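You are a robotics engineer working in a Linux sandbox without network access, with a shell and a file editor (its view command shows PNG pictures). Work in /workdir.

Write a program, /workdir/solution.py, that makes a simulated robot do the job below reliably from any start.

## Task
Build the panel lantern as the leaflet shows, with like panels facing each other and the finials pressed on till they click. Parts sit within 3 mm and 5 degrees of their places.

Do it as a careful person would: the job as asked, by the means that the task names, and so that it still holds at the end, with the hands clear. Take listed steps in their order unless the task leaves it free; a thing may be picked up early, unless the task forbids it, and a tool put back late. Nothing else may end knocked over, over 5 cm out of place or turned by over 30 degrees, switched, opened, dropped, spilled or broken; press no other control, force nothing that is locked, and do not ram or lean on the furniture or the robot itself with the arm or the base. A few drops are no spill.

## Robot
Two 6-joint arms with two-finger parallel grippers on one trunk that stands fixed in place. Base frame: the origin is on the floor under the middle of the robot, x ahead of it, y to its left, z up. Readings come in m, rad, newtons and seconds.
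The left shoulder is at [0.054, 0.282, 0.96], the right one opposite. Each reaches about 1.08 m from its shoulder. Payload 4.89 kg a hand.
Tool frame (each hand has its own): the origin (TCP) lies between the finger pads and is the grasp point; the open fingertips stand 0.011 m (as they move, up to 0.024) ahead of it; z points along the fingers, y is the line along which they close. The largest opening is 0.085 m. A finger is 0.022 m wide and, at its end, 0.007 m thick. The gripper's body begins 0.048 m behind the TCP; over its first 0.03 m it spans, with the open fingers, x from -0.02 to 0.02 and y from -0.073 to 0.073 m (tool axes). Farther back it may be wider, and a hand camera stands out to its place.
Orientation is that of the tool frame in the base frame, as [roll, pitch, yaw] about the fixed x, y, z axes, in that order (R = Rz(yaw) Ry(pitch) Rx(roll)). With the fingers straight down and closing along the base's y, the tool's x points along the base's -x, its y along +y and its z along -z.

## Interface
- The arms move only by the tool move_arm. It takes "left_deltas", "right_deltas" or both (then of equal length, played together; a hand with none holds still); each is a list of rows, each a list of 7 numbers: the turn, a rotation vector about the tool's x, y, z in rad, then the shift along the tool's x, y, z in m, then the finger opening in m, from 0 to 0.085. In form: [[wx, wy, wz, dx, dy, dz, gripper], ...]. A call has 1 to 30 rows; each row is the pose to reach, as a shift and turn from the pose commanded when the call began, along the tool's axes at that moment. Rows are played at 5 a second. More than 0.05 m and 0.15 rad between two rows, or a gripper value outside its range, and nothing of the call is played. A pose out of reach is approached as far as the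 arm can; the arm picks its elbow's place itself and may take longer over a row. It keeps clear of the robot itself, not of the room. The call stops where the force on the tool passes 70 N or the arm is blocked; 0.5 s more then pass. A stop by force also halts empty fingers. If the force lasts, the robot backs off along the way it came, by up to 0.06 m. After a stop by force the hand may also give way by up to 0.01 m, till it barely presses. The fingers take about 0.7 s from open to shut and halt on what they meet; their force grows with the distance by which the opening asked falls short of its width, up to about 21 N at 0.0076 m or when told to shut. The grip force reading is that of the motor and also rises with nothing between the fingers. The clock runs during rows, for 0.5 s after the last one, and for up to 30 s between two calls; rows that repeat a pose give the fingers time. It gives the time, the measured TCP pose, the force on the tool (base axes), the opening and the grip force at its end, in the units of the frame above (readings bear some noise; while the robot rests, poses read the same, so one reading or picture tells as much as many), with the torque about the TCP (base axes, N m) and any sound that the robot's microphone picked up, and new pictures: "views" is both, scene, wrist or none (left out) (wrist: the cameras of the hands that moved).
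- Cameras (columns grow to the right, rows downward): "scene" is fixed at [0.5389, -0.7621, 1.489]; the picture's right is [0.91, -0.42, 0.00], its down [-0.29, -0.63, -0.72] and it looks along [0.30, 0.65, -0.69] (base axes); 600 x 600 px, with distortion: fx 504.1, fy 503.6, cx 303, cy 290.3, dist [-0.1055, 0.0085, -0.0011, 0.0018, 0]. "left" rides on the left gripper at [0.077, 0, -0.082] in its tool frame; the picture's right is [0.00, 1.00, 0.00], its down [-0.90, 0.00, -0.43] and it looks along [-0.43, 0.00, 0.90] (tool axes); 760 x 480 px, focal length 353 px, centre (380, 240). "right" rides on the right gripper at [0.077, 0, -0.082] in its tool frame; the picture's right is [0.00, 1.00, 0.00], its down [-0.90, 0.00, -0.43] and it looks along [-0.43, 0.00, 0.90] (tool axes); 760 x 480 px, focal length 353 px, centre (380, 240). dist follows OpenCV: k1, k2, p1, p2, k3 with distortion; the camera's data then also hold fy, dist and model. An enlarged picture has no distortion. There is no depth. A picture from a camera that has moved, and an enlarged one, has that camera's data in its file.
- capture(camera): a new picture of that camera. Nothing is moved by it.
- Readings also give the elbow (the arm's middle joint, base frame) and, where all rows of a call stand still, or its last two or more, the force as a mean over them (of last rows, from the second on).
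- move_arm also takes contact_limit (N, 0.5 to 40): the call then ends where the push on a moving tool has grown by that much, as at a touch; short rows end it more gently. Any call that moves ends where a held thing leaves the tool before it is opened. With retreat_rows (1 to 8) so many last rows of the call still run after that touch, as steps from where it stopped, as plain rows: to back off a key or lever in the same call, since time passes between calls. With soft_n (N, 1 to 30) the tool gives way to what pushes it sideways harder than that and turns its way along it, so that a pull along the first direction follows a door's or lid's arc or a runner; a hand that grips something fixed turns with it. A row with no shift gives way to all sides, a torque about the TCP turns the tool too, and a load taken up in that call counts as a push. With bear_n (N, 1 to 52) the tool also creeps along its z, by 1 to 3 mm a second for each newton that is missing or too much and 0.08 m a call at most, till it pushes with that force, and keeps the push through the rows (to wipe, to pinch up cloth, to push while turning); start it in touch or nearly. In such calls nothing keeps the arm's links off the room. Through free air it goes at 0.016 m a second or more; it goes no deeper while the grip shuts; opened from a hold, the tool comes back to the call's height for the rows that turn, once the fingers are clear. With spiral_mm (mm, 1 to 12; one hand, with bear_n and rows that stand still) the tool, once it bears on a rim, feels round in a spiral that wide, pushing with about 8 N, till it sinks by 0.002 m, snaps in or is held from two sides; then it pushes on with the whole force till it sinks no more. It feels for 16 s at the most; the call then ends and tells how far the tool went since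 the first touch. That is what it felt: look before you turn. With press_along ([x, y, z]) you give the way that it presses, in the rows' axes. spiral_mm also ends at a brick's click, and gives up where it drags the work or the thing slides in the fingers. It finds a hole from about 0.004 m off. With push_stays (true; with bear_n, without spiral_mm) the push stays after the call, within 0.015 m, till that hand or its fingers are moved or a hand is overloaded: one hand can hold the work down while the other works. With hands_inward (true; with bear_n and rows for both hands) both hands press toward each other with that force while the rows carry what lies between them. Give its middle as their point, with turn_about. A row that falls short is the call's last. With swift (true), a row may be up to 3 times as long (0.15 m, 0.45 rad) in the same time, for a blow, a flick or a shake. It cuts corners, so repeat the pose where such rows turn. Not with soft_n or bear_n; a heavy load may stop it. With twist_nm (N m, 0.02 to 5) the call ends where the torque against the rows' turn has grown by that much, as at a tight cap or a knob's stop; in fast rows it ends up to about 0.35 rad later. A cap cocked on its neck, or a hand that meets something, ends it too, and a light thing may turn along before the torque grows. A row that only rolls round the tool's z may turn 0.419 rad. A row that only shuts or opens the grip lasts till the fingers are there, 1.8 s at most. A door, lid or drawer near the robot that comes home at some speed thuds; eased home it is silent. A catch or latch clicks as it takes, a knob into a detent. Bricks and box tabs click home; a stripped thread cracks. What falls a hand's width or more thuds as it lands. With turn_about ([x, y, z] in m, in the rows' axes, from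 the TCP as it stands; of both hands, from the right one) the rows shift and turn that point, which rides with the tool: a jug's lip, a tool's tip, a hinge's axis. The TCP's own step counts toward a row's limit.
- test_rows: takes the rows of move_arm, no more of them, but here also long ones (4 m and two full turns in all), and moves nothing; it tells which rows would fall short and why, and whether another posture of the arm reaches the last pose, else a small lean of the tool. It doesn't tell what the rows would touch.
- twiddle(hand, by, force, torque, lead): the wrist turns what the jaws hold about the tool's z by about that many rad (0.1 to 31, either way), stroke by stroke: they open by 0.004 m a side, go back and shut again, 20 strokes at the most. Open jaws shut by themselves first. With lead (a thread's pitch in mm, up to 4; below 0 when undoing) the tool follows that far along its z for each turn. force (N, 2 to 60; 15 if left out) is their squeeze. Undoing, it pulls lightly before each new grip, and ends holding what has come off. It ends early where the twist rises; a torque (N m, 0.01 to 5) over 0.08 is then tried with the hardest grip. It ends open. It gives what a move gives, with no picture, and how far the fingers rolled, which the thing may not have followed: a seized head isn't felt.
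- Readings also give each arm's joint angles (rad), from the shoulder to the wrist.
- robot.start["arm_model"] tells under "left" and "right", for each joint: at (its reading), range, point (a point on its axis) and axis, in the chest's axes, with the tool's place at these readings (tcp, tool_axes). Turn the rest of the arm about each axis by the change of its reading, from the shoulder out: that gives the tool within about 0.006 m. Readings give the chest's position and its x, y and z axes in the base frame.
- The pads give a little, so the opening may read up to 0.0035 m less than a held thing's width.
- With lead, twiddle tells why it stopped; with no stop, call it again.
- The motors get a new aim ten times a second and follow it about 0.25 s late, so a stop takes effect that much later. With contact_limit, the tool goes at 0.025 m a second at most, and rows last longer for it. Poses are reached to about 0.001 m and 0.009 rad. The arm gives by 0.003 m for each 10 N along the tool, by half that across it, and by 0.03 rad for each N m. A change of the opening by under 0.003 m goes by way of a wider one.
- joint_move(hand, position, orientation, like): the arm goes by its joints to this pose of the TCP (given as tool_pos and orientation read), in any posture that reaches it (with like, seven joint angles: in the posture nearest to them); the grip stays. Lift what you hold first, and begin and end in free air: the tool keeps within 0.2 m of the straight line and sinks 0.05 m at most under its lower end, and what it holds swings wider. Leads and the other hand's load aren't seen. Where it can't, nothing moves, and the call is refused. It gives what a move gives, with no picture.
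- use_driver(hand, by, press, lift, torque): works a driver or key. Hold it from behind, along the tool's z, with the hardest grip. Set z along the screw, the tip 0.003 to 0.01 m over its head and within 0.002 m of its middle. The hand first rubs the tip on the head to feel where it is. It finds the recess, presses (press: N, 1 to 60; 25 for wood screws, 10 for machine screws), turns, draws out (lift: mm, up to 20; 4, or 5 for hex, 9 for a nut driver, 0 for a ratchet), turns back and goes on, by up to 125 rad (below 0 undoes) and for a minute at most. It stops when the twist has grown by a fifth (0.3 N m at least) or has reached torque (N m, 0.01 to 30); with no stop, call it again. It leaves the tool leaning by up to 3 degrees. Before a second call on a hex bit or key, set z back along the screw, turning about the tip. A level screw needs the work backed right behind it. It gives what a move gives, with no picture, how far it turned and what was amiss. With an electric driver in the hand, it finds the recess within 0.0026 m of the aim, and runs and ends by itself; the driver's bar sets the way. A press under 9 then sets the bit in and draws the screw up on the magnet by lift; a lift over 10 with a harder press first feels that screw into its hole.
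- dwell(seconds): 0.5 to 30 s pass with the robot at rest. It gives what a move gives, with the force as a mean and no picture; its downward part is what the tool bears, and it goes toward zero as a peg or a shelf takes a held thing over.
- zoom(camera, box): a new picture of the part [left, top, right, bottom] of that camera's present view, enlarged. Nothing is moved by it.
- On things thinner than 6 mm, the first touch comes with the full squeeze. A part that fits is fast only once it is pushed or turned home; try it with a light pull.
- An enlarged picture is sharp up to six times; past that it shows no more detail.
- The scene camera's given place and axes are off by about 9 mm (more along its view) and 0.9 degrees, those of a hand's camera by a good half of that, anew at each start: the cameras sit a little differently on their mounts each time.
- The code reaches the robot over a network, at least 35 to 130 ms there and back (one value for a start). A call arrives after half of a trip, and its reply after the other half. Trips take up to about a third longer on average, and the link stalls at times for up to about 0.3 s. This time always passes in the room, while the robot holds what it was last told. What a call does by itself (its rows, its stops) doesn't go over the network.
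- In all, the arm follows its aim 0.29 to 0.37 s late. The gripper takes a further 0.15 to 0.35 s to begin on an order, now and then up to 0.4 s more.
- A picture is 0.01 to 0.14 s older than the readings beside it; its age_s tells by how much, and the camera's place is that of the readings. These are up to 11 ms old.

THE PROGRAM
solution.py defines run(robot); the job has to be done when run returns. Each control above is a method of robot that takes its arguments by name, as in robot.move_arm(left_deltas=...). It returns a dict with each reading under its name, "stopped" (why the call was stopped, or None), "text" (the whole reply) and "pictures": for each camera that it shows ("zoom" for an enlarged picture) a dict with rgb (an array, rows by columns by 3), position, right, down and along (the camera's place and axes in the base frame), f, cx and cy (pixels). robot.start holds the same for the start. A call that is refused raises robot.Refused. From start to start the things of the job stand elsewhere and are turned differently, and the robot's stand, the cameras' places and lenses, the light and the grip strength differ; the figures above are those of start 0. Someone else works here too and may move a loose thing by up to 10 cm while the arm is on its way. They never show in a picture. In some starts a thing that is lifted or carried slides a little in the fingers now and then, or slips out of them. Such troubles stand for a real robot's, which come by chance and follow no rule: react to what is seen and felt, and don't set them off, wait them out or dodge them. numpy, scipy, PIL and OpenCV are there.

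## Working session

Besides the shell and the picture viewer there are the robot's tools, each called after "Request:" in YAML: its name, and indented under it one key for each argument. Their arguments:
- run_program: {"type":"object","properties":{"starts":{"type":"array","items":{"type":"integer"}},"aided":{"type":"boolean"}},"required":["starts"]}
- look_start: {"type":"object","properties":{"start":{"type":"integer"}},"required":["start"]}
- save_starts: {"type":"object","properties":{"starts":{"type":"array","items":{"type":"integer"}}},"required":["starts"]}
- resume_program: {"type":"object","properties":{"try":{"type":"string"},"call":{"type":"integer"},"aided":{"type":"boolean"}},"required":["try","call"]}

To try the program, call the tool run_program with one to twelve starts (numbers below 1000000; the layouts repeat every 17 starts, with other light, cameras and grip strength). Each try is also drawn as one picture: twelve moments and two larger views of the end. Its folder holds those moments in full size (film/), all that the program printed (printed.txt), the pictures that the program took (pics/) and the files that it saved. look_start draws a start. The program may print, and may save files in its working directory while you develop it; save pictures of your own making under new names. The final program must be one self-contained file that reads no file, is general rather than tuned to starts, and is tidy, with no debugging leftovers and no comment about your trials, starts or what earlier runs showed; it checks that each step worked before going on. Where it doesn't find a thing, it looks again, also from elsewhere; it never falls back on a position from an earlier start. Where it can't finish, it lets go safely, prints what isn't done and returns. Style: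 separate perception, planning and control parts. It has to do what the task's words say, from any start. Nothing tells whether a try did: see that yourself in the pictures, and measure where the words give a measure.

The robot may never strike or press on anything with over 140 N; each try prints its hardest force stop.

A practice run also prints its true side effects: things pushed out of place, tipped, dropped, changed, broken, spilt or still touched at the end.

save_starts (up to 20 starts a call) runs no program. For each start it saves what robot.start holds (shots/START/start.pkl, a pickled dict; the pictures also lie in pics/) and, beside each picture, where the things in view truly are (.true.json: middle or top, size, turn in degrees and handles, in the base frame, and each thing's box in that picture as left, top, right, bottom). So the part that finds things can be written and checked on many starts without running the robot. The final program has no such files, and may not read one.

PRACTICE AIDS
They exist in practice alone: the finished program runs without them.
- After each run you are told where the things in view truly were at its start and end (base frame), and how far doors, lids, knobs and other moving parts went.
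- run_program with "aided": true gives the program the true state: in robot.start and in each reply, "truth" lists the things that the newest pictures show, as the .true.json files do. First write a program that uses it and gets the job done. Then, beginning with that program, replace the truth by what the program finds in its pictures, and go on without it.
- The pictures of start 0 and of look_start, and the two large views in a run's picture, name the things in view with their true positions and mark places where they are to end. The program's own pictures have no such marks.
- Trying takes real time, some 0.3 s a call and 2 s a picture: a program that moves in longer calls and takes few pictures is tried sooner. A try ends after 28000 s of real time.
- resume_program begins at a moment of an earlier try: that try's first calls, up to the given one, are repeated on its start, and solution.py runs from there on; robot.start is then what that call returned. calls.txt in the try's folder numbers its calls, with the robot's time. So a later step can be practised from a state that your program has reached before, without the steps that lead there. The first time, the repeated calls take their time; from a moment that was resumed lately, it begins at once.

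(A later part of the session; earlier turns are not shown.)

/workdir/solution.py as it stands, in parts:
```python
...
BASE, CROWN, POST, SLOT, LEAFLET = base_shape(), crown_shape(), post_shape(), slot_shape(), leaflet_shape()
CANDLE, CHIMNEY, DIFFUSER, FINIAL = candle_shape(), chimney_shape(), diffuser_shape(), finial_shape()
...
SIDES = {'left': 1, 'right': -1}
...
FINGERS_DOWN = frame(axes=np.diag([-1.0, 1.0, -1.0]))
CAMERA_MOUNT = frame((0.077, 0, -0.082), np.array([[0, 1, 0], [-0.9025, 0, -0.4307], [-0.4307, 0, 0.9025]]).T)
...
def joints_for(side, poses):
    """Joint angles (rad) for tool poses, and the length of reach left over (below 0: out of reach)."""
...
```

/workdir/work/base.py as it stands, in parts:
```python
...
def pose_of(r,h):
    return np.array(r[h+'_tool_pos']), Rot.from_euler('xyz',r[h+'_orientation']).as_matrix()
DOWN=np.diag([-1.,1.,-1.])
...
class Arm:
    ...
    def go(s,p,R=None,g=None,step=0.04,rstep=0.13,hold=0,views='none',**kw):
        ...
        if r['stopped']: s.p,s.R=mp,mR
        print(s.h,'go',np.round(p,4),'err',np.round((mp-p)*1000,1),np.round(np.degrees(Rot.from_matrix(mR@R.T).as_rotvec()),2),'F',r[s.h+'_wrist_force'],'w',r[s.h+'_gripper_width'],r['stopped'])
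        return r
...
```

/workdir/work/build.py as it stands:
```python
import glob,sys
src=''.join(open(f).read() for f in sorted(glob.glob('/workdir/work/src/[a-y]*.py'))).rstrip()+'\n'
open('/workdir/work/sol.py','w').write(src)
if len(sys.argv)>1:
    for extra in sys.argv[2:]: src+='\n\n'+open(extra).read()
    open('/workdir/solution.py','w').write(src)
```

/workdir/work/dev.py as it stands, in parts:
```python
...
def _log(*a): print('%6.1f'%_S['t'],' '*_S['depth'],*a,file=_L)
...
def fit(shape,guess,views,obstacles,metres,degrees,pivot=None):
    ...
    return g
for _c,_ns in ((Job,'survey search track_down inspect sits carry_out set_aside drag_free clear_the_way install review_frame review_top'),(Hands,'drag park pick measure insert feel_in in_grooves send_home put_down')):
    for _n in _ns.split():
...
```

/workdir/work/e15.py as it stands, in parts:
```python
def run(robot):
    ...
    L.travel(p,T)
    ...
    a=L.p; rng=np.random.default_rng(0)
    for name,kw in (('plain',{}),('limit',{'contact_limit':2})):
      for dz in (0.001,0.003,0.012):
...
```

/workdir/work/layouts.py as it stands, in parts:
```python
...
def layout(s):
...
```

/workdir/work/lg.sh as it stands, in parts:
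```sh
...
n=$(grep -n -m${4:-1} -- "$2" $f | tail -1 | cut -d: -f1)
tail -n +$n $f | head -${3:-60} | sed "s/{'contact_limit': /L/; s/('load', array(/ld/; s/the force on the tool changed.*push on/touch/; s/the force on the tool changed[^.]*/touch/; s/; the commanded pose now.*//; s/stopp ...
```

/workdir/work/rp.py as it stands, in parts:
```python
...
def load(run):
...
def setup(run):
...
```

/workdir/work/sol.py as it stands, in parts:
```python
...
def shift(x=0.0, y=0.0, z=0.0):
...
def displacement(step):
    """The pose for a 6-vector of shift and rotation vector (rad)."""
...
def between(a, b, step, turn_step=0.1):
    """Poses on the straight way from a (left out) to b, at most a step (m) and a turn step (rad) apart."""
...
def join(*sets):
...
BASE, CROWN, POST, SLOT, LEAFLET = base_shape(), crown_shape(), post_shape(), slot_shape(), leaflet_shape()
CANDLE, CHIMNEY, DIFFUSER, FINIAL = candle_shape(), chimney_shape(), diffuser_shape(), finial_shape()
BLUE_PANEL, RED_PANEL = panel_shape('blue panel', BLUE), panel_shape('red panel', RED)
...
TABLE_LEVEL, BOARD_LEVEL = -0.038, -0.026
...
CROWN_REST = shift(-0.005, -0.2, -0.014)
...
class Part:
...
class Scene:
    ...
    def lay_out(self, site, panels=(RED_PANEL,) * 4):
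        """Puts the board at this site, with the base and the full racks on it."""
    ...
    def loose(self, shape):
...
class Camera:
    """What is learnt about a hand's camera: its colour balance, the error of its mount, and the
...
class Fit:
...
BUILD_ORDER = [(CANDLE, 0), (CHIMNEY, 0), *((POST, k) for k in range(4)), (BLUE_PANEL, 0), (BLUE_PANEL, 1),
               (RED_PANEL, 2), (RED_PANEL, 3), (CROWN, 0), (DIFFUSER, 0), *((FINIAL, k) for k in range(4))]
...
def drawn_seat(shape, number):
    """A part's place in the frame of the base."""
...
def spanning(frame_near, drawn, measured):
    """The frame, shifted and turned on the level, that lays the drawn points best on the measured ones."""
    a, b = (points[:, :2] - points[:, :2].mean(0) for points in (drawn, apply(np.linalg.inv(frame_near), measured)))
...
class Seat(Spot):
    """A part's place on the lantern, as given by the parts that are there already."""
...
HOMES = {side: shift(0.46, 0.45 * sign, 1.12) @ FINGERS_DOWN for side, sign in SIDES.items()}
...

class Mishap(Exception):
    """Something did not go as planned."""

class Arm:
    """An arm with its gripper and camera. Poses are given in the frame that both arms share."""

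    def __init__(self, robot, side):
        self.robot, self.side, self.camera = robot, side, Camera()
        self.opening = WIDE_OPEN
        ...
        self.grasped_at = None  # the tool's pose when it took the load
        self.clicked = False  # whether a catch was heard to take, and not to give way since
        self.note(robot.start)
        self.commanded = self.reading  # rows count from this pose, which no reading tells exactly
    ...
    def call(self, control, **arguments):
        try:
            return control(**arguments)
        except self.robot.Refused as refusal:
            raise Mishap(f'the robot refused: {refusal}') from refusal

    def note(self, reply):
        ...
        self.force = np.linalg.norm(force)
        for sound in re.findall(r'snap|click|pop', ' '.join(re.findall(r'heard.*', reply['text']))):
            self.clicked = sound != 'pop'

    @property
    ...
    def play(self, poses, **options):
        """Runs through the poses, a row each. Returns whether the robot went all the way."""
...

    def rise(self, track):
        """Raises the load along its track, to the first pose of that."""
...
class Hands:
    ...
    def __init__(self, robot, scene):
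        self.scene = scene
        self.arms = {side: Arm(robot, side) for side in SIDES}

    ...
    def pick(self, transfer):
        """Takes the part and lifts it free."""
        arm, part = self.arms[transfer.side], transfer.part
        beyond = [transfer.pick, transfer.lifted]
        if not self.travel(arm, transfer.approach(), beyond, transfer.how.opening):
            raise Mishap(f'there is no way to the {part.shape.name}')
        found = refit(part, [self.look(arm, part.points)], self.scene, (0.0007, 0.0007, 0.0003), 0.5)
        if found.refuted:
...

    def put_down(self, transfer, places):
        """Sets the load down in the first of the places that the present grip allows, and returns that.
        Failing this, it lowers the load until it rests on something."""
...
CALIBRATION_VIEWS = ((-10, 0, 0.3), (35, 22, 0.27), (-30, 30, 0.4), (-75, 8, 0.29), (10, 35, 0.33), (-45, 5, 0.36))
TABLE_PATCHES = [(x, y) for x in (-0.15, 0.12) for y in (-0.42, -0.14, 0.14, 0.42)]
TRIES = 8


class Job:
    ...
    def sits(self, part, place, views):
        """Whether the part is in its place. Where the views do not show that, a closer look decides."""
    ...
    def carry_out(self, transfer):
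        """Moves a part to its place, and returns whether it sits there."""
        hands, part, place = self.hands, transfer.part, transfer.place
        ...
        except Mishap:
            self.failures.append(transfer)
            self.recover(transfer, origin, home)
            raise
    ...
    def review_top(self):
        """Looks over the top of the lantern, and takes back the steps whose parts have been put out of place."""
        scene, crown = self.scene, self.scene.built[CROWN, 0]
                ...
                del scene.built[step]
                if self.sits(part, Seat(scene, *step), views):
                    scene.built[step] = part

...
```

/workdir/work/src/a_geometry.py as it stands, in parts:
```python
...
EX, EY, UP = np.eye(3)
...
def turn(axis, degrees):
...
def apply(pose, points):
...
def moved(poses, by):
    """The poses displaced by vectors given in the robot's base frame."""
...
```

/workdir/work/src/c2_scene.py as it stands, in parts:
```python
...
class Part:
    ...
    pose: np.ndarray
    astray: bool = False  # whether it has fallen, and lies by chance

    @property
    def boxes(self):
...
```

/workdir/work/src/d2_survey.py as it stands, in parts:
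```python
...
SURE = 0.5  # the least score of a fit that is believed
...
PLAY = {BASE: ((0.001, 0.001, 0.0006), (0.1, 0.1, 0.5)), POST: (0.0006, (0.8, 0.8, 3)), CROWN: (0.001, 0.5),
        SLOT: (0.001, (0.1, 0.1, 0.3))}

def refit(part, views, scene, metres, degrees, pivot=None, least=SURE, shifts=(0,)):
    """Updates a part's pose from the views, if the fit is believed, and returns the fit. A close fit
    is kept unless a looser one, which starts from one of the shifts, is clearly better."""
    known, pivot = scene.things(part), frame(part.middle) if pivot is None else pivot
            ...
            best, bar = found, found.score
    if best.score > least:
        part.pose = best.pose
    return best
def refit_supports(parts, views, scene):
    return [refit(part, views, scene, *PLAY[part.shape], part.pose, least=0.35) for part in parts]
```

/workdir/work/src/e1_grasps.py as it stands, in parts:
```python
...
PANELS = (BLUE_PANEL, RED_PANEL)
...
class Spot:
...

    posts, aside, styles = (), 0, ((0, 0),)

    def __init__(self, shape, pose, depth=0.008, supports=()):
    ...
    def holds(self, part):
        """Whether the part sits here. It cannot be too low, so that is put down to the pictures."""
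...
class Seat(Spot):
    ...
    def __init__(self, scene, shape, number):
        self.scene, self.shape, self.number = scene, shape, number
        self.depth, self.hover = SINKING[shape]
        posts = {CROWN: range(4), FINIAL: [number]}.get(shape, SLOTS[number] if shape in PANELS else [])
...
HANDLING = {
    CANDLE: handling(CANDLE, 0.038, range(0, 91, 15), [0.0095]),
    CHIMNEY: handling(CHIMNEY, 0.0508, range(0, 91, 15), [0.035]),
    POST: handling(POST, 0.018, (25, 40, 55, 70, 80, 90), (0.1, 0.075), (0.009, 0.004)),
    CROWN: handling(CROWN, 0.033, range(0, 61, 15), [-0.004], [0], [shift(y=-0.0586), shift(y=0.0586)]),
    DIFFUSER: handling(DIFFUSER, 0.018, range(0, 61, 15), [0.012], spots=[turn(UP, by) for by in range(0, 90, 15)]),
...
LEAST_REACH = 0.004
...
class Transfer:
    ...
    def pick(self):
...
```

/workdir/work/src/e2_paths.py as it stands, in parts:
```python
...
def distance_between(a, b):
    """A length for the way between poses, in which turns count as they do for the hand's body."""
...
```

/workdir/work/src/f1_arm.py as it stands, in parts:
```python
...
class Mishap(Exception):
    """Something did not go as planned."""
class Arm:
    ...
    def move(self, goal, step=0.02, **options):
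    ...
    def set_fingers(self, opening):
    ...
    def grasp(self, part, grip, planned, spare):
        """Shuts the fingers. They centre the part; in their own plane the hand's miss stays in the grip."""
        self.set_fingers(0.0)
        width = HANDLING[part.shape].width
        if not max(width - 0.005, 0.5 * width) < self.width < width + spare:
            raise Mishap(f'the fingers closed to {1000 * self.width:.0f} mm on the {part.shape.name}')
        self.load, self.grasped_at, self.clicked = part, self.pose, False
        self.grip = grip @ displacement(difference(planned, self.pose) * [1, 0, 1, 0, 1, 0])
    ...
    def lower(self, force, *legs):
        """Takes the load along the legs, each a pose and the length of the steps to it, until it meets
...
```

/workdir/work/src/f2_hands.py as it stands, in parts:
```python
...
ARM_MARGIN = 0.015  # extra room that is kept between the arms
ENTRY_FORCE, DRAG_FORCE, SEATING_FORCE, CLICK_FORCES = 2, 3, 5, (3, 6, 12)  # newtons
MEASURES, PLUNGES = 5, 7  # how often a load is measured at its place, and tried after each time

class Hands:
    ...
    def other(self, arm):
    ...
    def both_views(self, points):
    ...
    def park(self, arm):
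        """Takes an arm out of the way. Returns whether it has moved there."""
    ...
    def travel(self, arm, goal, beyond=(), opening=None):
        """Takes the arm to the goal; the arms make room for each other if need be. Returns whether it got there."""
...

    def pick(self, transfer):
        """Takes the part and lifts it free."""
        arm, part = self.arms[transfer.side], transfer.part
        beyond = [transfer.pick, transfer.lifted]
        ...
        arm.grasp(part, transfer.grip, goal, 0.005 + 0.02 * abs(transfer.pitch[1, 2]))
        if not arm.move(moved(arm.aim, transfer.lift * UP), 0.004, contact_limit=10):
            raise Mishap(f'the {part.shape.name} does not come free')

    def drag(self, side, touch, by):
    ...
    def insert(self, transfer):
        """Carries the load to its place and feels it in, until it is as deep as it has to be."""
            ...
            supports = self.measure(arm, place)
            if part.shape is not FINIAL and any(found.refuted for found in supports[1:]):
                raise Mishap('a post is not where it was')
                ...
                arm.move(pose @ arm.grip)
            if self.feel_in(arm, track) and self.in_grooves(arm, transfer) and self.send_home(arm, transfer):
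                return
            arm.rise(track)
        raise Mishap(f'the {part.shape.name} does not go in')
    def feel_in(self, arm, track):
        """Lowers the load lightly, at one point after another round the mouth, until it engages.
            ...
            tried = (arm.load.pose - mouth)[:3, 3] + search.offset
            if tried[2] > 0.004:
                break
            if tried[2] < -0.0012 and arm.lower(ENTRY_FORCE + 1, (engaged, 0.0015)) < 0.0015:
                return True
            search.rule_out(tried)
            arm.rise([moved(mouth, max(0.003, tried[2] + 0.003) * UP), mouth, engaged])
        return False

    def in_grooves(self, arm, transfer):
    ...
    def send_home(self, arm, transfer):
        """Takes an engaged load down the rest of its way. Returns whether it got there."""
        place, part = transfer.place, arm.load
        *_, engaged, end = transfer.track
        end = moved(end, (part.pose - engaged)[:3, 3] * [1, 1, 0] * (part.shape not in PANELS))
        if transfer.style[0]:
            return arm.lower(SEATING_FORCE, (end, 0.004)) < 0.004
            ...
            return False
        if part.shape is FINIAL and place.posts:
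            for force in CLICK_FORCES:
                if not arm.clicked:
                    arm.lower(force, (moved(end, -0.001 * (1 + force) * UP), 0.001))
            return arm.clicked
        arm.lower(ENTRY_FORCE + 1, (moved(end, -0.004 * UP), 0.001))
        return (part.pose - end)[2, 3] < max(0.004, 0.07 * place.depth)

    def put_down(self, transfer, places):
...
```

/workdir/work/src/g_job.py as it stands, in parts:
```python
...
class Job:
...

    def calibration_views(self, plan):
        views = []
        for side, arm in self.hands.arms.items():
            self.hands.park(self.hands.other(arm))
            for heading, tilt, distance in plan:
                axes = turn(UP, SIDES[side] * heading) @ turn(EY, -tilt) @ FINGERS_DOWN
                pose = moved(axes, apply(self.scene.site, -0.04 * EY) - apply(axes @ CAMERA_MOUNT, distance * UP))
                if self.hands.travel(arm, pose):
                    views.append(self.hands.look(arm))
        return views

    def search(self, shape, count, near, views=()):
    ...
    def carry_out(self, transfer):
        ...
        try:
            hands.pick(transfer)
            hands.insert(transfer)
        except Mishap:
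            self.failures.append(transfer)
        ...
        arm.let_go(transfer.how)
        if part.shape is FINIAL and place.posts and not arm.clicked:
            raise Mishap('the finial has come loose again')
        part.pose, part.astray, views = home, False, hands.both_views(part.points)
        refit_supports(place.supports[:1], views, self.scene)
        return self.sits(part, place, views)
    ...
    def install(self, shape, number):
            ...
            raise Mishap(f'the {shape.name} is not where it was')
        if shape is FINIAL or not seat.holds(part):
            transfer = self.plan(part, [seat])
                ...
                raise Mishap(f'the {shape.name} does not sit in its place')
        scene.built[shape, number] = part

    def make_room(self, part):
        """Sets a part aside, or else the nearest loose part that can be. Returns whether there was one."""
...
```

```bash
cd /workdir; cp work/solution_036.py solution.py; cd work; python3 - <<'E'
def sub(f,a,b):
    s=open('src/'+f).read(); assert s.count(a)==1,(f,a,s.count(a)); open('src/'+f,'w').write(s.replace(a,b))
sub('c2_scene.py',"""    astray: bool = False  # whether it has fallen, and lies by chance
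""","""    astray: bool = False  # whether it has fallen, and lies by chance
    fast: bool = False  # whether it has clicked home
""")
sub('d2_survey.py','''def refit(part, views, scene, metres, degrees, pivot=None, least=SURE, shifts=(0,)):
    """Updates a part's pose from the views, if the fit is believed, and returns the fit. A close fit
    is kept unless a looser one, which starts from one of the shifts, is clearly better."""''',
'''def refit(part, views, scene, metres, degrees, pivot=None, least=SURE, shifts=(0,), fewest=0):
    """Updates a part's pose from the views, if the fit has a high enough score and count, and returns the fit.
    A close fit is kept unless a looser one, which starts from one of the shifts, is clearly better."""''')
sub('d2_survey.py','    if best.score > least:\n        part.pose','    if best.score > least and best.count >= fewest:\n        part.pose')
sub('d2_survey.py','''    return [refit(part, views, scene, *PLAY[part.shape], part.pose, least=0.35) for part in parts]
''','''    """Once the posts stand, many views show a mere sliver of the base, which does not fix its place."""
    fewest = 90 if (POST, 3) in scene.built else 30
    return [refit(part, views, scene, *PLAY[part.shape], part.pose, least=0.35, fewest=fewest * (part is scene.base))
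            for part in parts]
''')
sub('e1_grasps.py','''    posts, aside, styles = (), 0, ((0, 0),)
''','''    posts, aside, styles, clicks = (), 0, ((0, 0),), False
''')
sub('e1_grasps.py','''        self.scene, self.shape, self.number = scene, shape, number
''','''        self.scene, self.shape, self.number, self.clicks = scene, shape, number, shape is FINIAL
''')
sub('f1_arm.py','''        self.set_fingers(0.0)
        width = HANDLING''','''        self.clicked = part.fast
        self.set_fingers(0.0)
        width = HANDLING''')
sub('f1_arm.py','self.load, self.grasped_at, self.clicked = part, self.pose, False','self.load, self.grasped_at = part, self.pose')
sub('f2_hands.py','''    def pick(self, transfer):
        """Takes the part and lifts it free."""
''','''    def take(self, transfer):
        """Goes to the part, has a last look at it and grips it."""
''')
sub('f2_hands.py','''        if not arm.move(moved(arm.aim, transfer.lift * UP), 0.004, contact_limit=10):
            raise Mishap(f'the {part.shape.name} does not come free')
''','''
    def lift(self, transfer):
        arm = self.arms[transfer.side]
        if not arm.move(moved(arm.aim, transfer.lift * UP), 0.004, contact_limit=10):
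            raise Mishap(f'the {transfer.part.shape.name} does not come free')
''')
sub('f2_hands.py','''            if self.feel_in(arm, track) and self.in_grooves(arm, transfer) and self.send_home(arm, transfer):
                return
''','''            engaged = self.feel_in(arm, track) and self.in_grooves(arm, transfer)
            if (engaged and self.send_home(arm, transfer)) or arm.clicked:
                return
''')
sub('f2_hands.py','''            if tried[2] > 0.004:
                break
            if tried[2] < -0.0012 and arm.lower(ENTRY_FORCE + 1, (engaged, 0.0015)) < 0.0015:
                return True
''','''            if tried[2] < -0.0012 and arm.lower(ENTRY_FORCE + 1, (engaged, 0.0015)) < 0.0015:
                return True
            if tried[2] > 0.004 or arm.clicked:
                break
''')
sub('f2_hands.py','''        """Takes an engaged load down the rest of its way. Returns whether it got there."""
        place, part = transfer.place, arm.load
        *_, engaged, end = transfer.track
        end = moved(end, (part.pose - engaged)[:3, 3] * [1, 1, 0] * (part.shape not in PANELS))
''','''        """Takes an engaged load down the rest of its way. Returns whether it got there. A panel is steered
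        toward the feet of its posts, but by too little to draw it out of a groove."""
        place, part = transfer.place, arm.load
        *_, engaged, end = transfer.track
        miss, steering = (part.pose - engaged)[:3, 3] * [1, 1, 0], 0.0015 * (part.shape in PANELS)
        end = moved(end, miss - np.clip(miss, -steering, steering))
''')
sub('f2_hands.py','''        if part.shape is FINIAL and place.posts:
            for force in CLICK_FORCES:
                if not arm.clicked:
                    arm.lower(force, (moved(end, -0.001 * (1 + force) * UP), 0.001))
            return arm.clicked
        arm.lower(ENTRY_FORCE + 1, (moved(end, -0.004 * UP), 0.001))
        return (part.pose - end)[2, 3] < max(0.004, 0.07 * place.depth)
''','''        if place.clicks:
            self.press_on(arm, end)
        else:
            arm.lower(ENTRY_FORCE + 1, (moved(end, -0.004 * UP), 0.001))
        return (part.pose - end)[2, 3] < max(0.004, 0.07 * place.depth)

    def press_on(self, arm, end):
        """Pushes a finial that is on its pin toward this pose, ever harder, till it clicks. It may catch at
        any time and would then draw post and crown up with it, so it is eased only a little between pushes."""
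        for force, ease in CLICK_PUSHES:
            if not arm.clicked:
                eased, pushed = moved(arm.load.pose, ease * UP), moved(end, -0.001 * (1 + force) * UP)
                arm.lower(force, *[(eased, 0.002)] * (ease > 0), (pushed, 0.001))
''')
sub('f2_hands.py','''ENTRY_FORCE, DRAG_FORCE, SEATING_FORCE, CLICK_FORCES = 2, 3, 5, (3, 6, 12)  # newtons
''','''ENTRY_FORCE, DRAG_FORCE, SEATING_FORCE = 2, 3, 5  # newtons
CLICK_PUSHES = ((3, 0), (6, 0), (12, 0.007))  # each a force, and how far a finial is raised before it
''')
sub('f2_hands.py','if part.shape is not FINIAL and any(','if not place.clicks and any(')
sub('g_job.py','''            hands.pick(transfer)
            hands.insert(transfer)
''','''            hands.take(transfer)
            if place.clicks and np.linalg.norm((origin - home)[:3, 3]) < 0.006:
                hands.press_on(arm, part.pose)
            else:
                hands.lift(transfer)
                hands.insert(transfer)
''')
sub('g_job.py','''        if part.shape is FINIAL and place.posts and not arm.clicked:
            raise Mishap('the finial has come loose again')
        part.pose, part.astray, views = home, False, hands.both_views(part.points)
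''','''        held_at = part.points
        part.pose, part.astray, part.fast = home, False, arm.clicked
        if place.clicks and not part.fast:
            raise Mishap('the finial has not clicked, or has come loose again')
        views = hands.both_views(held_at)
''')
sub('g_job.py','''        if shape is FINIAL or not seat.holds(part):''','''        if not seat.holds(part) or (seat.clicks and not part.fast):''')
sub('g_job.py','''        scene.built[shape, number] = part

    def make_room''','''        part.pose = min(part.pose @ shape.turns, key=lambda pose: distance_between(pose, seat.home))
        scene.built[shape, number] = part  # with its frame turned as drawn, since later seats count from that

    def make_room''')
sub('g_job.py','''    def calibration_views(self, plan):
        views = []
        for side, arm in self.hands.arms.items():
            self.hands.park(self.hands.other(arm))
            for heading, tilt, distance in plan:
                axes = turn(UP, SIDES[side] * heading) @ turn(EY, -tilt) @ FINGERS_DOWN
                pose = moved(axes, apply(self.scene.site, -0.04 * EY) - apply(axes @ CAMERA_MOUNT, distance * UP))
                if self.hands.travel(arm, pose):
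''','''    def calibration_views(self, plan):
        """Views of the base from both arms. Where one is out of reach, a flatter one stands in for it."""
        views, target = [], apply(self.scene.site, -0.04 * EY)
        for side, arm in self.hands.arms.items():
            self.hands.park(self.hands.other(arm))
            for heading, tilt, distance in plan:
                turns = [turn(UP, SIDES[side] * heading) @ turn(EY, -by) @ FINGERS_DOWN for by in range(tilt, 60, 6)]
                poses = [moved(axes, target - apply(axes @ CAMERA_MOUNT, distance * UP)) for axes in turns]
                poses = [pose for pose in poses if joints_for(side, pose)[1] > 2 * LEAST_REACH]
                if poses and self.hands.travel(arm, poses[0]):
''')
E
sed -i "s/'drag park pick measure/'drag park take lift press_on measure/" dev.py; python3 build.py; grep -n "def distance_between" -A8 src/a_geometry.py; grep -n "def between" -A10 src/a_geometry.py; sed -n 1,85p src/e2_paths.py; cat layouts.py | head -20
```

```text
65:def between(a, b, step, turn_step=0.1):
66-    """Poses on the straight way from a (left out) to b, at most a step (m) and a turn step (rad) apart."""
67-    way = difference(a, b)
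68-    count = int(max(np.linalg.norm(way[:3]) / step, np.linalg.norm(way[3:]) / turn_step) + 0.999) or 1
69-    return list(a @ displacement(np.outer(np.arange(1, count + 1) / count, way)))
70-
71-
72-def angle_between(a, b):
73-    return np.degrees(np.arccos(np.clip(np.sum(unit(a) * unit(b), axis=-1), -1, 1)))
74-
75-
# ======================================================================================
# Planning: ways through the air, and places to look from
# ======================================================================================

HOMES = {side: shift(0.46, 0.45 * sign, 1.12) @ FINGERS_DOWN for side, sign in SIDES.items()}
TRAVEL_MARGIN = 0.018
EXITS = ((0.04, 0), (0.08, 0.015), (0.13, 0.01), (0.13, 0.05), (0.2, 0.08), (0.06, 0.08), (0.16, 0.2))
DETOURS = ((0.15, 0.05), (0.25, 0.1), (0.3, 0.25))


def distance_between(a, b):
    """A length for the way between poses, in which turns count as they do for the hand's body."""
    cosine = (np.sum(a[..., :3, :3] * b[..., :3, :3], axis=(-1, -2)) - 1) / 2
    return np.linalg.norm((a - b)[..., :3, 3], axis=-1) + 0.15 * np.arccos(np.clip(cosine, -1, 1))


def swing(side, start, goal, shares):
    """The tool poses at these shares of an even move of the joints."""
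    first, last = joints_for(side, np.array([start, goal]))[0]
    return posture(side, first + np.outer(shares, last - first))[0]


def swing_rows(side, start, goal):
    """The poses of a move of the joints that starts and ends gently and keeps the limits of a row."""
    for count in itertools.count(2):
        speeds = np.minimum(3, np.minimum(np.arange(count) + 1, count - np.arange(count)))
        poses = swing(side, start, goal, np.r_[0, np.cumsum(speeds) / speeds.sum()])
        steps = np.linalg.norm(difference(poses[:-1], poses[1:]).reshape(-1, 2, 3), axis=2)
        if (steps.max(0) < (0.046, 0.14)).all():
            return [*poses[1:-1], goal]


def raised(side, pose, steps):
    """Those poses in reach that lie above this one and toward the shoulder, by pairs of lengths."""
    back = unit((SHOULDER_POINT * [1, SIDES[side], 1] - pose[:3, 3]) * [1, 1, 0])
    vias = [moved(pose, up * UP + far * back) for up, far in steps]
    return [via for via in vias if joints_for(side, via)[1] > LEAST_REACH]


def plan_route(side, start, goal, hand, load, obstacles):
    """The poses through which the arm swings to the goal, or None."""
    ends = np.array([start, goal])
    end_gaps = clearance(arm_boxes(side, ends, hand, load), obstacles)

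    def passable(a, b):
        poses = swing(side, a, b, np.linspace(0, 1, 2 + int(distance_between(a, b) / 0.015)))
        allowed = np.minimum(end_gaps, 0.8 * end_gaps) - 0.0015 + 0.1 * distance_between(ends, poses[:, None])
        gaps = clearance(arm_boxes(side, poses, hand, load), obstacles, TRAVEL_MARGIN)
        return (gaps >= np.minimum(allowed.min(1), TRAVEL_MARGIN)).all()

    def exits(pose):
        vias = raised(side, pose, EXITS) + raised(side, pose @ shift(z=-0.1), [(0, 0)])
        return [pose] + [via for via in vias if passable(pose, via)]

    def stops(*poses):
        return [pose for pose in poses if pose is not start and pose is not goal] + [goal]

    if joints_for(side, goal)[1] < LEAST_REACH / 2:
        return None
    if passable(start, goal):
        return [goal]
    outs, intos = exits(start), exits(goal)
    pairs = sorted(itertools.product(outs, intos), key=lambda pair: distance_between(
        np.array([start, *pair]), np.array([*pair, goal])).sum())
    for out, into in pairs:
        if passable(out, into):
            return stops(out, into)
    for middle in swing(side, start, goal, [0.5, 0.3, 0.7]):
        for via in raised(side, middle, DETOURS):
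            out = next((pose for pose in outs if passable(pose, via)), None)
            into = None if out is None else next((pose for pose in intos if passable(via, pose)), None)
            if into is not None:
                return stops(out, via, into)
    return None


def has_route(transfer, obstacles):
    hand, load = whole_hand(transfer.how.width), carried(transfer.part.shape.boxes, np.linalg.inv(transfer.grip))
    return bool(plan_route(transfer.side, transfer.lifted, transfer.track[0] @ transfer.grip, hand, load, obstacles))


SIGHT = CAMERA_MOUNT[:3, :3] @ unit(np.array([0, -0.13, 1]))  # a line of sight that the fingers leave free
LOOK_TURNS = np.array([turn(UP, heading) @ turn(EY, -tilt) @ FINGERS_DOWN @ turn(UP, roll)
                       for heading in range(-120, 121, 20) for tilt in (-15, 5, 22, 40, 55, 70)
                       for roll in (0, -50, 50, -95, 95, -140, 140)])
import json,glob,numpy as np
def layout(s):
    th={}
    for f in glob.glob(f'/workdir/shots/{s%17}/**/*.true.json',recursive=True):
        for t in json.load(open(f))['things']: th[(t['name'],tuple(t['centre']))]=t
    c=[t for t in th.values() if 'crown' in t['name']][0]['centre']
    return np.array([c[0]+0.005,c[1]+0.2,0.778]),[t for t in th.values() if t['name'].split()[-1] in('candle','chimney','diffuser','finial')]
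if __name__=='__main__':
  for s in range(17):
    B,th=layout(s)
    print(s,'B',np.round(B[:2],3),' '.join('%s(%d,%d,%d%s)'%(t['name'].split()[-1][:3],*np.round((np.array(t['centre'][:2])-B[:2])*1000),round(t['centre'][2]*1000-740),',t%d'%t['tilt'] if t['tilt'] else '') for t in sorted(th,key=lambda t:t['name'])))
```

```bash
cd /workdir/work; python3 - <<'E'
def sub(f,a,b):
    s=open('src/'+f).read(); assert s.count(a)==1,(f,a,s.count(a)); open('src/'+f,'w').write(s.replace(a,b))
s=open('src/f2_hands.py').read(); a=s.index('\n    def press_on'); b=s.index('\n    def put_down'); open('src/f2_hands.py','w').write(s[:a]+s[b:])
sub('f2_hands.py','self.press_on(arm, end)','arm.press_on(end @ arm.grip)')
sub('f2_hands.py',"CLICK_PUSHES = ((3, 0), (6, 0), (12, 0.007))  # each a force, and how far a finial is raised before it\n","")
sub('f1_arm.py','''class Mishap(Exception):''','''CLICK_PUSHES = ((3, 0), (6, 0), (12, 0.007))  # each a force in newtons, and how far a finial is raised before it


class Mishap(Exception):''')
sub('f1_arm.py','''    def rise(self, track):''','''    def press_on(self, seated):
        """Pushes a finial that is on its pin past this tool pose, ever harder, till it clicks. It may catch at
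        any time and would then draw post and crown up with it, so it is eased only a little between pushes."""
        for force, ease in CLICK_PUSHES:
            if not self.clicked:
                eased, pushed = moved(self.aim, ease * UP), moved(seated, -0.001 * (1 + force) * UP)
                self.play([*between(self.aim, eased, 0.002), *between(eased, pushed, 0.001)], contact_limit=force)

    def rise(self, track):''')
sub('f2_hands.py','''        arm = self.arms[transfer.side]
        if not arm.move(moved(arm.aim, transfer.lift * UP), 0.004, contact_limit=10):
            raise Mishap(f'the {transfer.part.shape.name} does not come free')
''','''        arm, part = self.arms[transfer.side], transfer.part
        arm.clicked = part.fast = False
        if not arm.move(moved(arm.aim, transfer.lift * UP), 0.004, contact_limit=10):
            raise Mishap(f'the {part.shape.name} does not come free')
''')
sub('g_job.py','hands.press_on(arm, part.pose)','arm.press_on(arm.aim)')
sub('g_job.py','''        held_at = part.points
''','')
sub('g_job.py','both_views(held_at)','both_views(part.points)')
sub('g_job.py','''        """Moves a part to its place, and returns whether it sits there."""''','''        """Moves a part to its place, and returns whether it sits there. A finial on its pin is only pressed."""''')
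E
sed -i "s/take lift press_on measure/take lift measure/" dev.py; python3 build.py; cat > t_cv.py <<'E'
from sol import *
from layouts import layout
for B in sorted({tuple(layout(s)[0].round(3)) for s in range(17)}):
    out=[]
    for side in SIDES:
        for h,t,d in CALIBRATION_VIEWS:
            ok=[by for by in range(t,60,6) for axes in [turn(UP, SIDES[side] * h) @ turn(EY, -by) @ FINGERS_DOWN] if joints_for(side,moved(axes,np.array(B)-0.04*EY-apply(axes@CAMERA_MOUNT,d*UP)))[1]>0.008]
            out.append('%+3d'%(ok[0]-t) if ok else '  x')
        out.append('|')
    print([float(b) for b in B],*out,[s for s in range(17) if tuple(layout(s)[0].round(3))==B])
E
python3 t_cv.py; python3 -c "print(1201%17,1211%17,1210%17)"; diff -r src_036 src | grep -c '^[<>]'; cat x_drop.py x_inj.py
```

```text
[0.869, -0.1, 0.778] +12   x  +0  +6  +0  +0 |  +0  +0  +0  +0  +0  +0 | [4, 9]
[0.869, -0.05, 0.778]  +6  +0  +0  +0  +0  +0 |  +0  +0  +0  +0  +0  +0 | [13]
[0.869, 0.0, 0.778]  +6  +0  +0  +0  +0  +0 |  +0  +0  +0  +0  +0  +0 | [1, 2, 6, 7, 10, 12]
[0.869, 0.05, 0.778]  +0  +0  +0  +0  +0  +0 |  +0  +0  +0  +0  +0  +0 | [3, 14, 15]
[0.869, 0.1, 0.778]  +0  +0  +0  +0  +0  +0 |  +6  +0  +0  +0  +0  +0 | [5, 8, 16]
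[0.919, 0.0, 0.778]  +6  +6  +0  +6  +0  +0 |  +6  +0  +0  +0  +0  +0 | [0, 11]
11 4 3
99
_DROP.update(panel=(1,4),crown=(1,1))
def _build(self):
    self.survey(); sc=self.scene; racked=[p for p in sc.parts if p.shape in PANELS]
    for shape,k in BUILD_ORDER[:11]:
        try:
            if shape in PANELS:
                seat=Seat(sc,shape,k); P=[p for p in racked if p.shape is shape and p in sc.parts and angle_between(p.pose[:3,2],UP)<3]
                for p in P:
                    t=self.plan(p,[seat])
                    if t: racked.remove(p); self.carry_out(t); break
            else: self.install(shape,k)
        except Mishap as m: print(m)
Job.build=_build
_DROP.update(panel=(0.15,1),post=(0.2,1),crown=(0.2,1),finial=(0.15,1),candle=(0.5,1),chimney=(0.35,1),diffuser=(0.5,1)); _CAP=3000; _SEED=5
```

```bash
cd /workdir/work; cat > mkres.py <<'E'
import sys
from rp import *
run,n=sys.argv[1],int(sys.argv[2]); M,cams,sc=setup(run)
open('x_res.py','w').write('''
_CAL=%r
_SITE=np.array(%r)
def _survey(self):
    sc=self.scene; sc.unexplored=join(); sc.lay_out(_SITE.copy(),(RED_PANEL,RED_PANEL,BLUE_PANEL,BLUE_PANEL)); sc.parts.append(Part(CROWN,_SITE@CROWN_REST))
    for s,a in self.hands.arms.items(): a.camera.gain,a.camera.error,a.camera.offset=map(np.array,_CAL[s]); a.opening=round(min(a.width,0.085),3)
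    for shape,k in BUILD_ORDER[:%d]:
        if not sc.loose(shape): sc.parts.append(Part(shape,None))
        p=sc.loose(shape)[0]; p.pose=_SITE@drawn_seat(shape,k); sc.built[shape,k]=p
    sc.parts.append(Part(LEAFLET,_SITE@shift(0.17,0,TABLE_LEVEL)))
    for x,y in %s: sc.parts.append(Part(FINIAL,shift(x,y,_SITE[2,3]+BOARD_LEVEL)))
Job.survey=_survey; Job.clear_the_way=lambda s:None
_run2=run
def run(robot):
    robot.start['pictures']={s:robot.capture(camera=s)['pictures'][s] for s in SIDES}; _run2(robot)
'''%({s:(c.gain.tolist(),c.error.tolist(),c.offset.tolist()) for s,c in cams.items()},sc.site.tolist(),n,sys.argv[3]))
E
python3 mkres.py 038_start1211 12 "[(0.709,-0.148),(0.732,-0.417),(0.718,-0.023),(0.68,-0.207)]"; cat >> x_res.py <<'E'
_lg=Arm.let_go; _DEAF={'finial0','finial1','finial3'}
def _l(s,how):
    _lg(s,how)
    if _S['tag'] in _DEAF: _DEAF.remove(_S['tag']); s.clicked=False; _log('FORCED unheard click')
Arm.let_go=_l
E
python3 build.py x dev.py x_res.py
```

```text
(no output)
```

Request:
resume_program:
  try: "038_start1211"
  call: 326
  aided: true

```text
start 1211: the program ran to its end; ended at 1023 s after 131 calls; force stops 0; side effects: none; picture: runs/043_start1211/film.png
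truly, at the start (base frame, m): battery candle middle [0.637, -0.429, 0.761], turned 65.0 degrees; opal chimney middle [0.749, -0.536, 0.777], turned 26.0 degrees; grooved post middle [0.719, 0.2, 0.835], turned -90.0 degrees; grooved post middle [0.784, 0.2, 0.835], turned -90.0 degrees; grooved post middle [0.849, 0.2, 0.835], turned -90.0 degrees; grooved post middle [0.914, 0.2, 0.835], turned -90.0 degrees; fabric panel middle [0.85, 0.09, 0.811], turned -90.0 degrees; fabric panel middle [0.718, 0.09, 0.812], turned -90.0 degrees; fabric panel middle [0.915, 0.09, 0.811], turned -90.0 degrees; fabric panel middle [0.785, 0.09, 0.811], turned -90.0 degrees; crown frame middle [0.864, -0.3, 0.769], turned -90.0 degrees; opal diffuser middle [0.896, -0.452, 0.765], turned 91.0 degrees; finial middle [0.709, -0.148, 0.764], turned 1.0 degrees; finial middle [0.732, -0.417, 0.764], turned -59.0 degrees; finial middle [0.718, -0.023, 0.764], turned -2.0 degrees; finial middle [0.68, -0.207, 0.764], turned 42.0 degrees
truly, at the end (base frame, m): grooved post middle [0.927, -0.159, 0.839], turned -90.0 degrees; grooved post middle [0.927, -0.042, 0.839], turned -89.0 degrees; grooved post middle [0.811, -0.158, 0.839], turned 180.0 degrees; grooved post middle [0.811, -0.042, 0.839], turned 180.0 degrees; fabric panel middle [0.868, -0.159, 0.837], turned 180.0 degrees; fabric panel middle [0.811, -0.1, 0.837], turned -90.0 degrees; fabric panel middle [0.869, -0.043, 0.837], turned 0.0 degrees; crown frame middle [0.869, -0.1, 0.903], turned -90.0 degrees; opal diffuser middle [0.869, -0.1, 0.915], turned 90.0 degrees; finial middle [0.927, -0.159, 0.921], turned -31.0 degrees; finial middle [0.732, -0.417, 0.764], turned -59.0 degrees; finial middle [0.718,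 -0.023, 0.764], turned -2.0 degrees; finial middle [0.68, -0.207, 0.764], turned 42.0 degrees
Trying again: the finial has not clicked, or has come loose again.
Trying again: the finial has not clicked, or has come loose again.
Trying again: the finial has not clicked, or has come loose again.
Trying again: the finial has not clicked, or has come loose again.
Trying again: the finial has not clicked, or has come loose again.
Trying again: the finial has not clicked, or has come loose again.
Trying again: the finial has not clicked, or has come loose again.
Trying again: the finial has not clicked, or has come loose again.
Giving up: the finial could not be fitted.
Not done: finial, finial, finial, finial.
t 1023 s, cpu 19 s, 26 views, 129 calls, 297 MB
```

```bash
cd /workdir/runs; d=$(ls -d 04*_start1211 | tail -1); grep -E "install|heard|ruled|FORCED|! |feel_in T|send_home [TF]|limit': (6|12)|review|sits [TF]" $d/log.txt | sed "s/{'contact_limit': /L/; s/('load', array(/ld/; s/stopped in row.*tool got//; s/  */ /g" | cut -c1-150; grep -E "fit [0-9]+ post" $d/log.txt | sed 's/  */ /g' | cut -c1-150
```

```text
 0.0 > install finial 0
 751.7 < feel_in True
 753.7 #20 r 9 rows [ 52.4 -57.6 159.4] e [0.5 0.9 5.4] 0.13 F [0.6 0.6 0.1] w19.4 sl88 L3} ld[ 57.6, -57.5, 130.6])) heard: snap
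 753.7 < send_home True
 757.8 FORCED unheard click
 757.8 ! carry_out Mishap('the finial has not clicked, or has come loose again')
 757.8 ! install Mishap('the finial has not clicked, or has come loose again')
 757.8 > install finial 0
 784.5 #34 r 9 rows [ 50.1 -58.5 160.4] e [-0.3 -0.1 7.3] 0.19 F [1.3 0.8 1.2] w19.5 sl120 L6} ld[ 57.6, -58.4, 131.3])) 
 789.5 #35 r 25 rows [ 50.4 -58. 160.4] e [-0. 0.4 13.3] 0.67 F [-0.4 0.3 1. ] w19.5 sl121 L12} ld[ 58.1, -58. , 131.3])) 
 793.7 ! carry_out Mishap('the finial has not clicked, or has come loose again')
 793.7 ! install Mishap('the finial has not clicked, or has come loose again')
 793.7 > install finial 0
 821.2 #49 r 9 rows [ 50.7 -58.1 160.1] e [-0.3 0.2 7.3] 0.33 F [-0.5 -0.2 0.2] w19.4 sl120 L6} ld[ 58.2, -57.9, 130.9])) 
 826.1 #50 r 25 rows [ 50.5 -57.7 160.1] e [-0.5 0.6 13.3] 0.50 F [-0.8 0.6 1.6] w19.4 sl121 L12} ld[ 58.2, -57.6, 130.9])) 
 830.4 ! carry_out Mishap('the finial has not clicked, or has come loose again')
 830.4 ! install Mishap('the finial has not clicked, or has come loose again')
 830.4 > install finial 0
 858.0 #64 r 9 rows [ 50.9 -58.2 159.9] e [-0. 0.1 7. ] 0.16 F [-0.3 0.1 0.4] w19.7 sl119 L6} ld[ 58.1, -58.1, 131.3])) 
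 862.9 #65 r 25 rows [ 51.1 -58.1 159.8] e [ 0.2 0.2 12.9] 0.36 F [-0.1 -0.2 0.4] w19.7 sl120 L12} ld[ 58.5, -58. , 131.3])) 
 867.0 ! carry_out Mishap('the finial has not clicked, or has come loose again')
 867.0 ! install Mishap('the finial has not clicked, or has come loose again')
 867.0 > install finial 0
 894.5 #79 r 8 rows [ 50.9 -58.4 159.6] e [-0.2 0.1 6.9] 0.16 F [0. 0.2 0.5] w19.6 sl120 L6} ld[ 58.3, -58.4, 131.2])) 
 899.3 #80 r 24 rows [ 50.6 -58.4 159.5] e [-0.5 0.1 12.8] 0.52 F [-0.3 0.8 0.6] w19.6 sl121 L12} ld[ 58.3, -58.4, 131.1])) 
 903.4 ! carry_out Mishap('the finial has not clicked, or has come loose again')
 903.4 ! install Mishap('the finial has not clicked, or has come loose again')
 903.4 > install finial 0
 931.0 #94 r 8 rows [ 50.8 -58.5 159.9] e [-0.1 0.1 7. ] 0.25 F [ 0. -0.3 0.6] w19.6 sl119 L6} ld[ 58. , -58.3, 131.3])) 
 935.8 #95 r 24 rows [ 50.8 -58.7 159.8] e [-0.1 -0.1 12.9] 0.40 F [-0.4 0.4 1.1] w19.6 sl121 L12} ld[ 58.2, -58.4, 131.3])) 
 940.0 ! carry_out Mishap('the finial has not clicked, or has come loose again')
 940.0 ! install Mishap('the finial has not clicked, or has come loose again')
 940.0 > install finial 0
 967.5 #109 r 9 rows [ 51.3 -58.5 160. ] e [0.2 0.1 7.1] 0.16 F [ 1.4 -0.4 1. ] w19.2 sl119 L6} ld[ 58. , -58.3, 131.2])) 
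 972.4 #110 r 25 rows [ 50.7 -58.6 160.2] e [-0.4 0. 13.3] 0.50 F [-0.5 0.6 1.9] w19.2 sl122 L12} ld[ 57.7, -58.4, 131.5])) 
 976.4 ! carry_out Mishap('the finial has not clicked, or has come loose again')
 976.4 ! install Mishap('the finial has not clicked, or has come loose again')
 976.4 > install finial 0
1004.6 #124 r 8 rows [ 50.5 -58.6 159.6] e [-0.2 0.2 6.8] 0.29 F [0.9 0.2 1.2] w19.8 sl120 L6} ld[ 57.9, -58.4, 131.2])) 
1009.4 #125 r 24 rows [ 50.7 -58.3 159.5] e [-0. 0.5 12.7] 0.61 F [0.4 0.8 0.4] w19.8 sl121 L12} ld[ 58.3, -58.2, 131.2])) 
1013.5 ! carry_out Mishap('the finial has not clicked, or has come loose again')
1013.5 ! install Mishap('the finial has not clicked, or has come loose again')
 743.6 fit 13 post [3, 4] 0.68/50 mid [ 57. -58.1 60.6] d0 [-0.1 -0. -0.5] dR [ 0. -0.6 0. ] tilt0.6 TRUE-fit [0.4 1.3 1.9] t0
 743.6 fit 14 post [3, 4] 0.68/52 mid [ 57. -58.1 62.7] d0 [-0.3 0. 1.7] dR [ 0.1 -0.5 -0. ] tilt0.5 TRUE-fit [ 0.4 1.3 -0.2] t0
```

```bash
cd /workdir/work; python3 - <<'E'
def sub(f,a,b):
    s=open('src/'+f).read(); assert s.count(a)==1,(f,a,s.count(a)); open('src/'+f,'w').write(s.replace(a,b))
sub('f1_arm.py','''class Arm:
''','''class Ear:
    """Puts the clicks and pops that are heard down to the part that was gripped last."""

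    def __init__(self):
        self.part = None

    def listen(self, reply):
        sounds = re.findall(r'snap|click|pop', ' '.join(re.findall(r'heard.*', reply['text'])))
        if sounds and self.part:
            self.part.fast = sounds[-1] != 'pop'


class Arm:
''')
sub('f1_arm.py','''    def __init__(self, robot, side):
        self.robot, self.side, self.camera = robot, side, Camera()''','''    def __init__(self, robot, side, ear):
        self.robot, self.side, self.ear, self.camera = robot, side, ear, Camera()''')
sub('f1_arm.py','''        self.clicked = False  # whether a catch was heard to take, and not to give way since
''','')
sub('f1_arm.py','''            return control(**arguments)
        except self.robot.Refused as refusal:
            raise Mishap(f'the robot refused: {refusal}') from refusal
''','''            reply = control(**arguments)
        except self.robot.Refused as refusal:
            raise Mishap(f'the robot refused: {refusal}') from refusal
        self.ear.listen(reply)
        return reply
''')
sub('f1_arm.py','''        for sound in re.findall(r'snap|click|pop', ' '.join(re.findall(r'heard.*', reply['text']))):
            self.clicked = sound != 'pop'
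''','')
sub('f1_arm.py','self.clicked = part.fast','self.ear.part = part')
sub('f1_arm.py','if not self.clicked:','if not self.load.fast:')
sub('f2_hands.py','''        self.scene = scene
        self.arms = {side: Arm(robot, side) for side in SIDES}''','''        self.scene, ear = scene, Ear()
        self.arms = {side: Arm(robot, side, ear) for side in SIDES}''')
sub('f2_hands.py','arm.clicked = part.fast = False','part.fast = False')
sub('f2_hands.py','self.send_home(arm, transfer)) or arm.clicked:','self.send_home(arm, transfer)) or part.fast:')
sub('f2_hands.py','or arm.clicked:','or arm.load.fast:')
sub('g_job.py','part.pose, part.astray, part.fast = home, False, arm.clicked','part.pose, part.astray = home, False')
sub('g_job.py','''            raise Mishap('the finial has not clicked''','''            self.failures.append(transfer)
            raise Mishap('the finial has not clicked''')
sub('g_job.py','(seat.clicks and not part.fast):','(seat.clicks and not part.fast and len(self.failures) < CLICK_TRIES):')
sub('g_job.py','TRIES = 8\n','TRIES = 8\nCLICK_TRIES = 4  # a finial that is still silent after these is left till the others are on\n')
sub('g_job.py','''                if self.sits(part, Seat(scene, *step), views):
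''','''                seat = Seat(scene, *step)
                if self.sits(part, seat, views) and (part.fast or not seat.clicks):
''')
sub('g_job.py','takes back the steps whose parts have been put out of place.','takes back the steps whose parts are loose or out of place.')
E
python3 build.py x; grep -n "clicked\b" sol.py | cut -c1-140; awk 'length>120' sol.py; python3 unused.py; cat > t_mock.py <<'E'
import sol; from sol import *
class R:
    Refused=KeyError
    def __init__(s): s.P={k:HOMES[k].copy() for k in SIDES}; s.w=dict.fromkeys(SIDES,.085); s.job=None; s.start=s.rep(); s.start['pictures']=dict.fromkeys(SIDES,s.pic())
    def pic(s,k='left'):
        C=s.P[k]@CAMERA_MOUNT; return dict(rgb=np.zeros((480,760,3),np.uint8),f=353,cx=380,cy=240,position=C[:3,3],right=C[:3,0],down=C[:3,1],along=C[:3,2])
    def rep(s,t=''):
        r=dict(text=t,stopped=None)
        for k in SIDES: r.update({k+'_tool_pos':s.P[k][:3,3],k+'_orientation':Rotation.from_matrix(s.P[k][:3,:3]).as_euler('xyz'),k+'_wrist_force':[0,0,0],k+'_gripper_width':s.w[k]})
        return r
    def zoom(s,camera,box): return dict(text='',pictures={'zoom':s.pic(camera)})
    def move_arm(s,views,contact_limit=None,**k):
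        (n,rows),=k.items(); side=n[:-7]; row=np.array(rows[-1]); s.P[side]=s.P[side]@displacement(np.r_[row[3:6],row[:3]]); arm=s.job.hands.arms[side]; p=arm.ear.part
        s.w[side]=row[6] or HANDLING[p.shape].width; t=''; k=len(s.job.scene.built)-12
        if arm.load and p.shape is FINIAL:
            low=s.job.scene.site[2,3]+0.13-(s.P[side]@np.linalg.inv(arm.grip))[2,3]
            if 0.001<low<0.03 and contact_limit:
                s.P[side]=moved(s.P[side],low*UP); p.n=getattr(p,'n',0)+1; p.k=getattr(p,'k',k); print('  push',p.k,contact_limit)
                r=s.rep('heard: snap' if p.n==(1,4,99,3)[p.k] else ''); r['stopped']='measured one'; return r
        return s.rep(t)
sol.fit=lambda shape,guess,*a,**k: Fit(guess,0.8,100)
def survey(self):
    r.job=self; sc=self.scene; site=shift(0.869,0,0.777); sc.unexplored=join(); sc.lay_out(site,(RED_PANEL,RED_PANEL,BLUE_PANEL,BLUE_PANEL)); print(len(self.calibration_views(CALIBRATION_VIEWS[:4])),'views'); sc.parts.append(Part(CROWN,site@CROWN_REST))
    for sh,x,y in [(CANDLE,-.15,.05),(CHIMNEY,-.15,-.36),(DIFFUSER,0,-.36)]+[(FINIAL,-.13,y) for y in (-.03,-.13,-.19,-.25)]: sc.parts.append(Part(sh,site@shift(x,y,BOARD_LEVEL)))
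Job.survey=survey; r=R(); run(r)
for (sh,k),p in r.job.scene.built.items(): print(sh.name,k,'%.4f'%distance_between(p.pose,r.job.scene.site@drawn_seat(sh,k)),p.fast,end='; ')
E
time python3 t_mock.py | tr '\n' ' '
```

```text
485:    fast: bool = False  # whether it has clicked home
2113:            raise Mishap('the finial has not clicked, or has come loose again')
[]
8 views   push 0 3   push 1 3   push 1 6   push 1 12 Trying again: the finial has not clicked, or has come loose again.   push 1 3   push 2 3   push 2 6   push 2 12 Trying again: the finial has not clicked, or has come loose again.   push 2 3   push 2 6   push 2 12 Trying again: the finial has not clicked, or has come loose again.   push 2 3   push 2 6   push 2 12 Trying again: the finial has not clicked, or has come loose again.   push 2 3   push 2 6   push 2 12 Trying again: the finial has not clicked, or has come loose again.   push 3 3   push 3 6   push 3 12   push 2 3   push 2 6   push 2 12 Trying again: the finial has not clicked, or has come loose again.   push 2 3   push 2 6   push 2 12 Trying again: the finial has not clicked, or has come loose again.   push 2 3   push 2 6   push 2 12 Trying again: the finial has not clicked, or has come loose again.   push 2 3   push 2 6   push 2 12 Trying again: the finial has not clicked, or has come loose again. Not done: finial. candle 0 0.0000 False; chimney 0 0.0000 False; post 0 0.0000 False; post 1 0.0000 False; post 2 0.0000 False; post 3 0.0000 False; blue panel 0 0.0000 False; blue panel 1 0.0000 False; red panel 2 0.0000 False; red panel 3 0.0000 False; crown 0 0.0000 False; diffuser 0 0.0000 False; finial 0 0.0000 True; finial 1 0.0000 True; finial 3 0.0000 True; real	0m28.923s
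user	0m26.429s
sys	0m2.626s
```

```bash
cd /workdir/work; python3 build.py x; cp ../solution.py solution_044.py; rm -rf src_044; cp -r src src_044; grep -c "_log\|dev" ../solution.py; wc -l ../solution.py
```

```text
0
2246 ../solution.py
```

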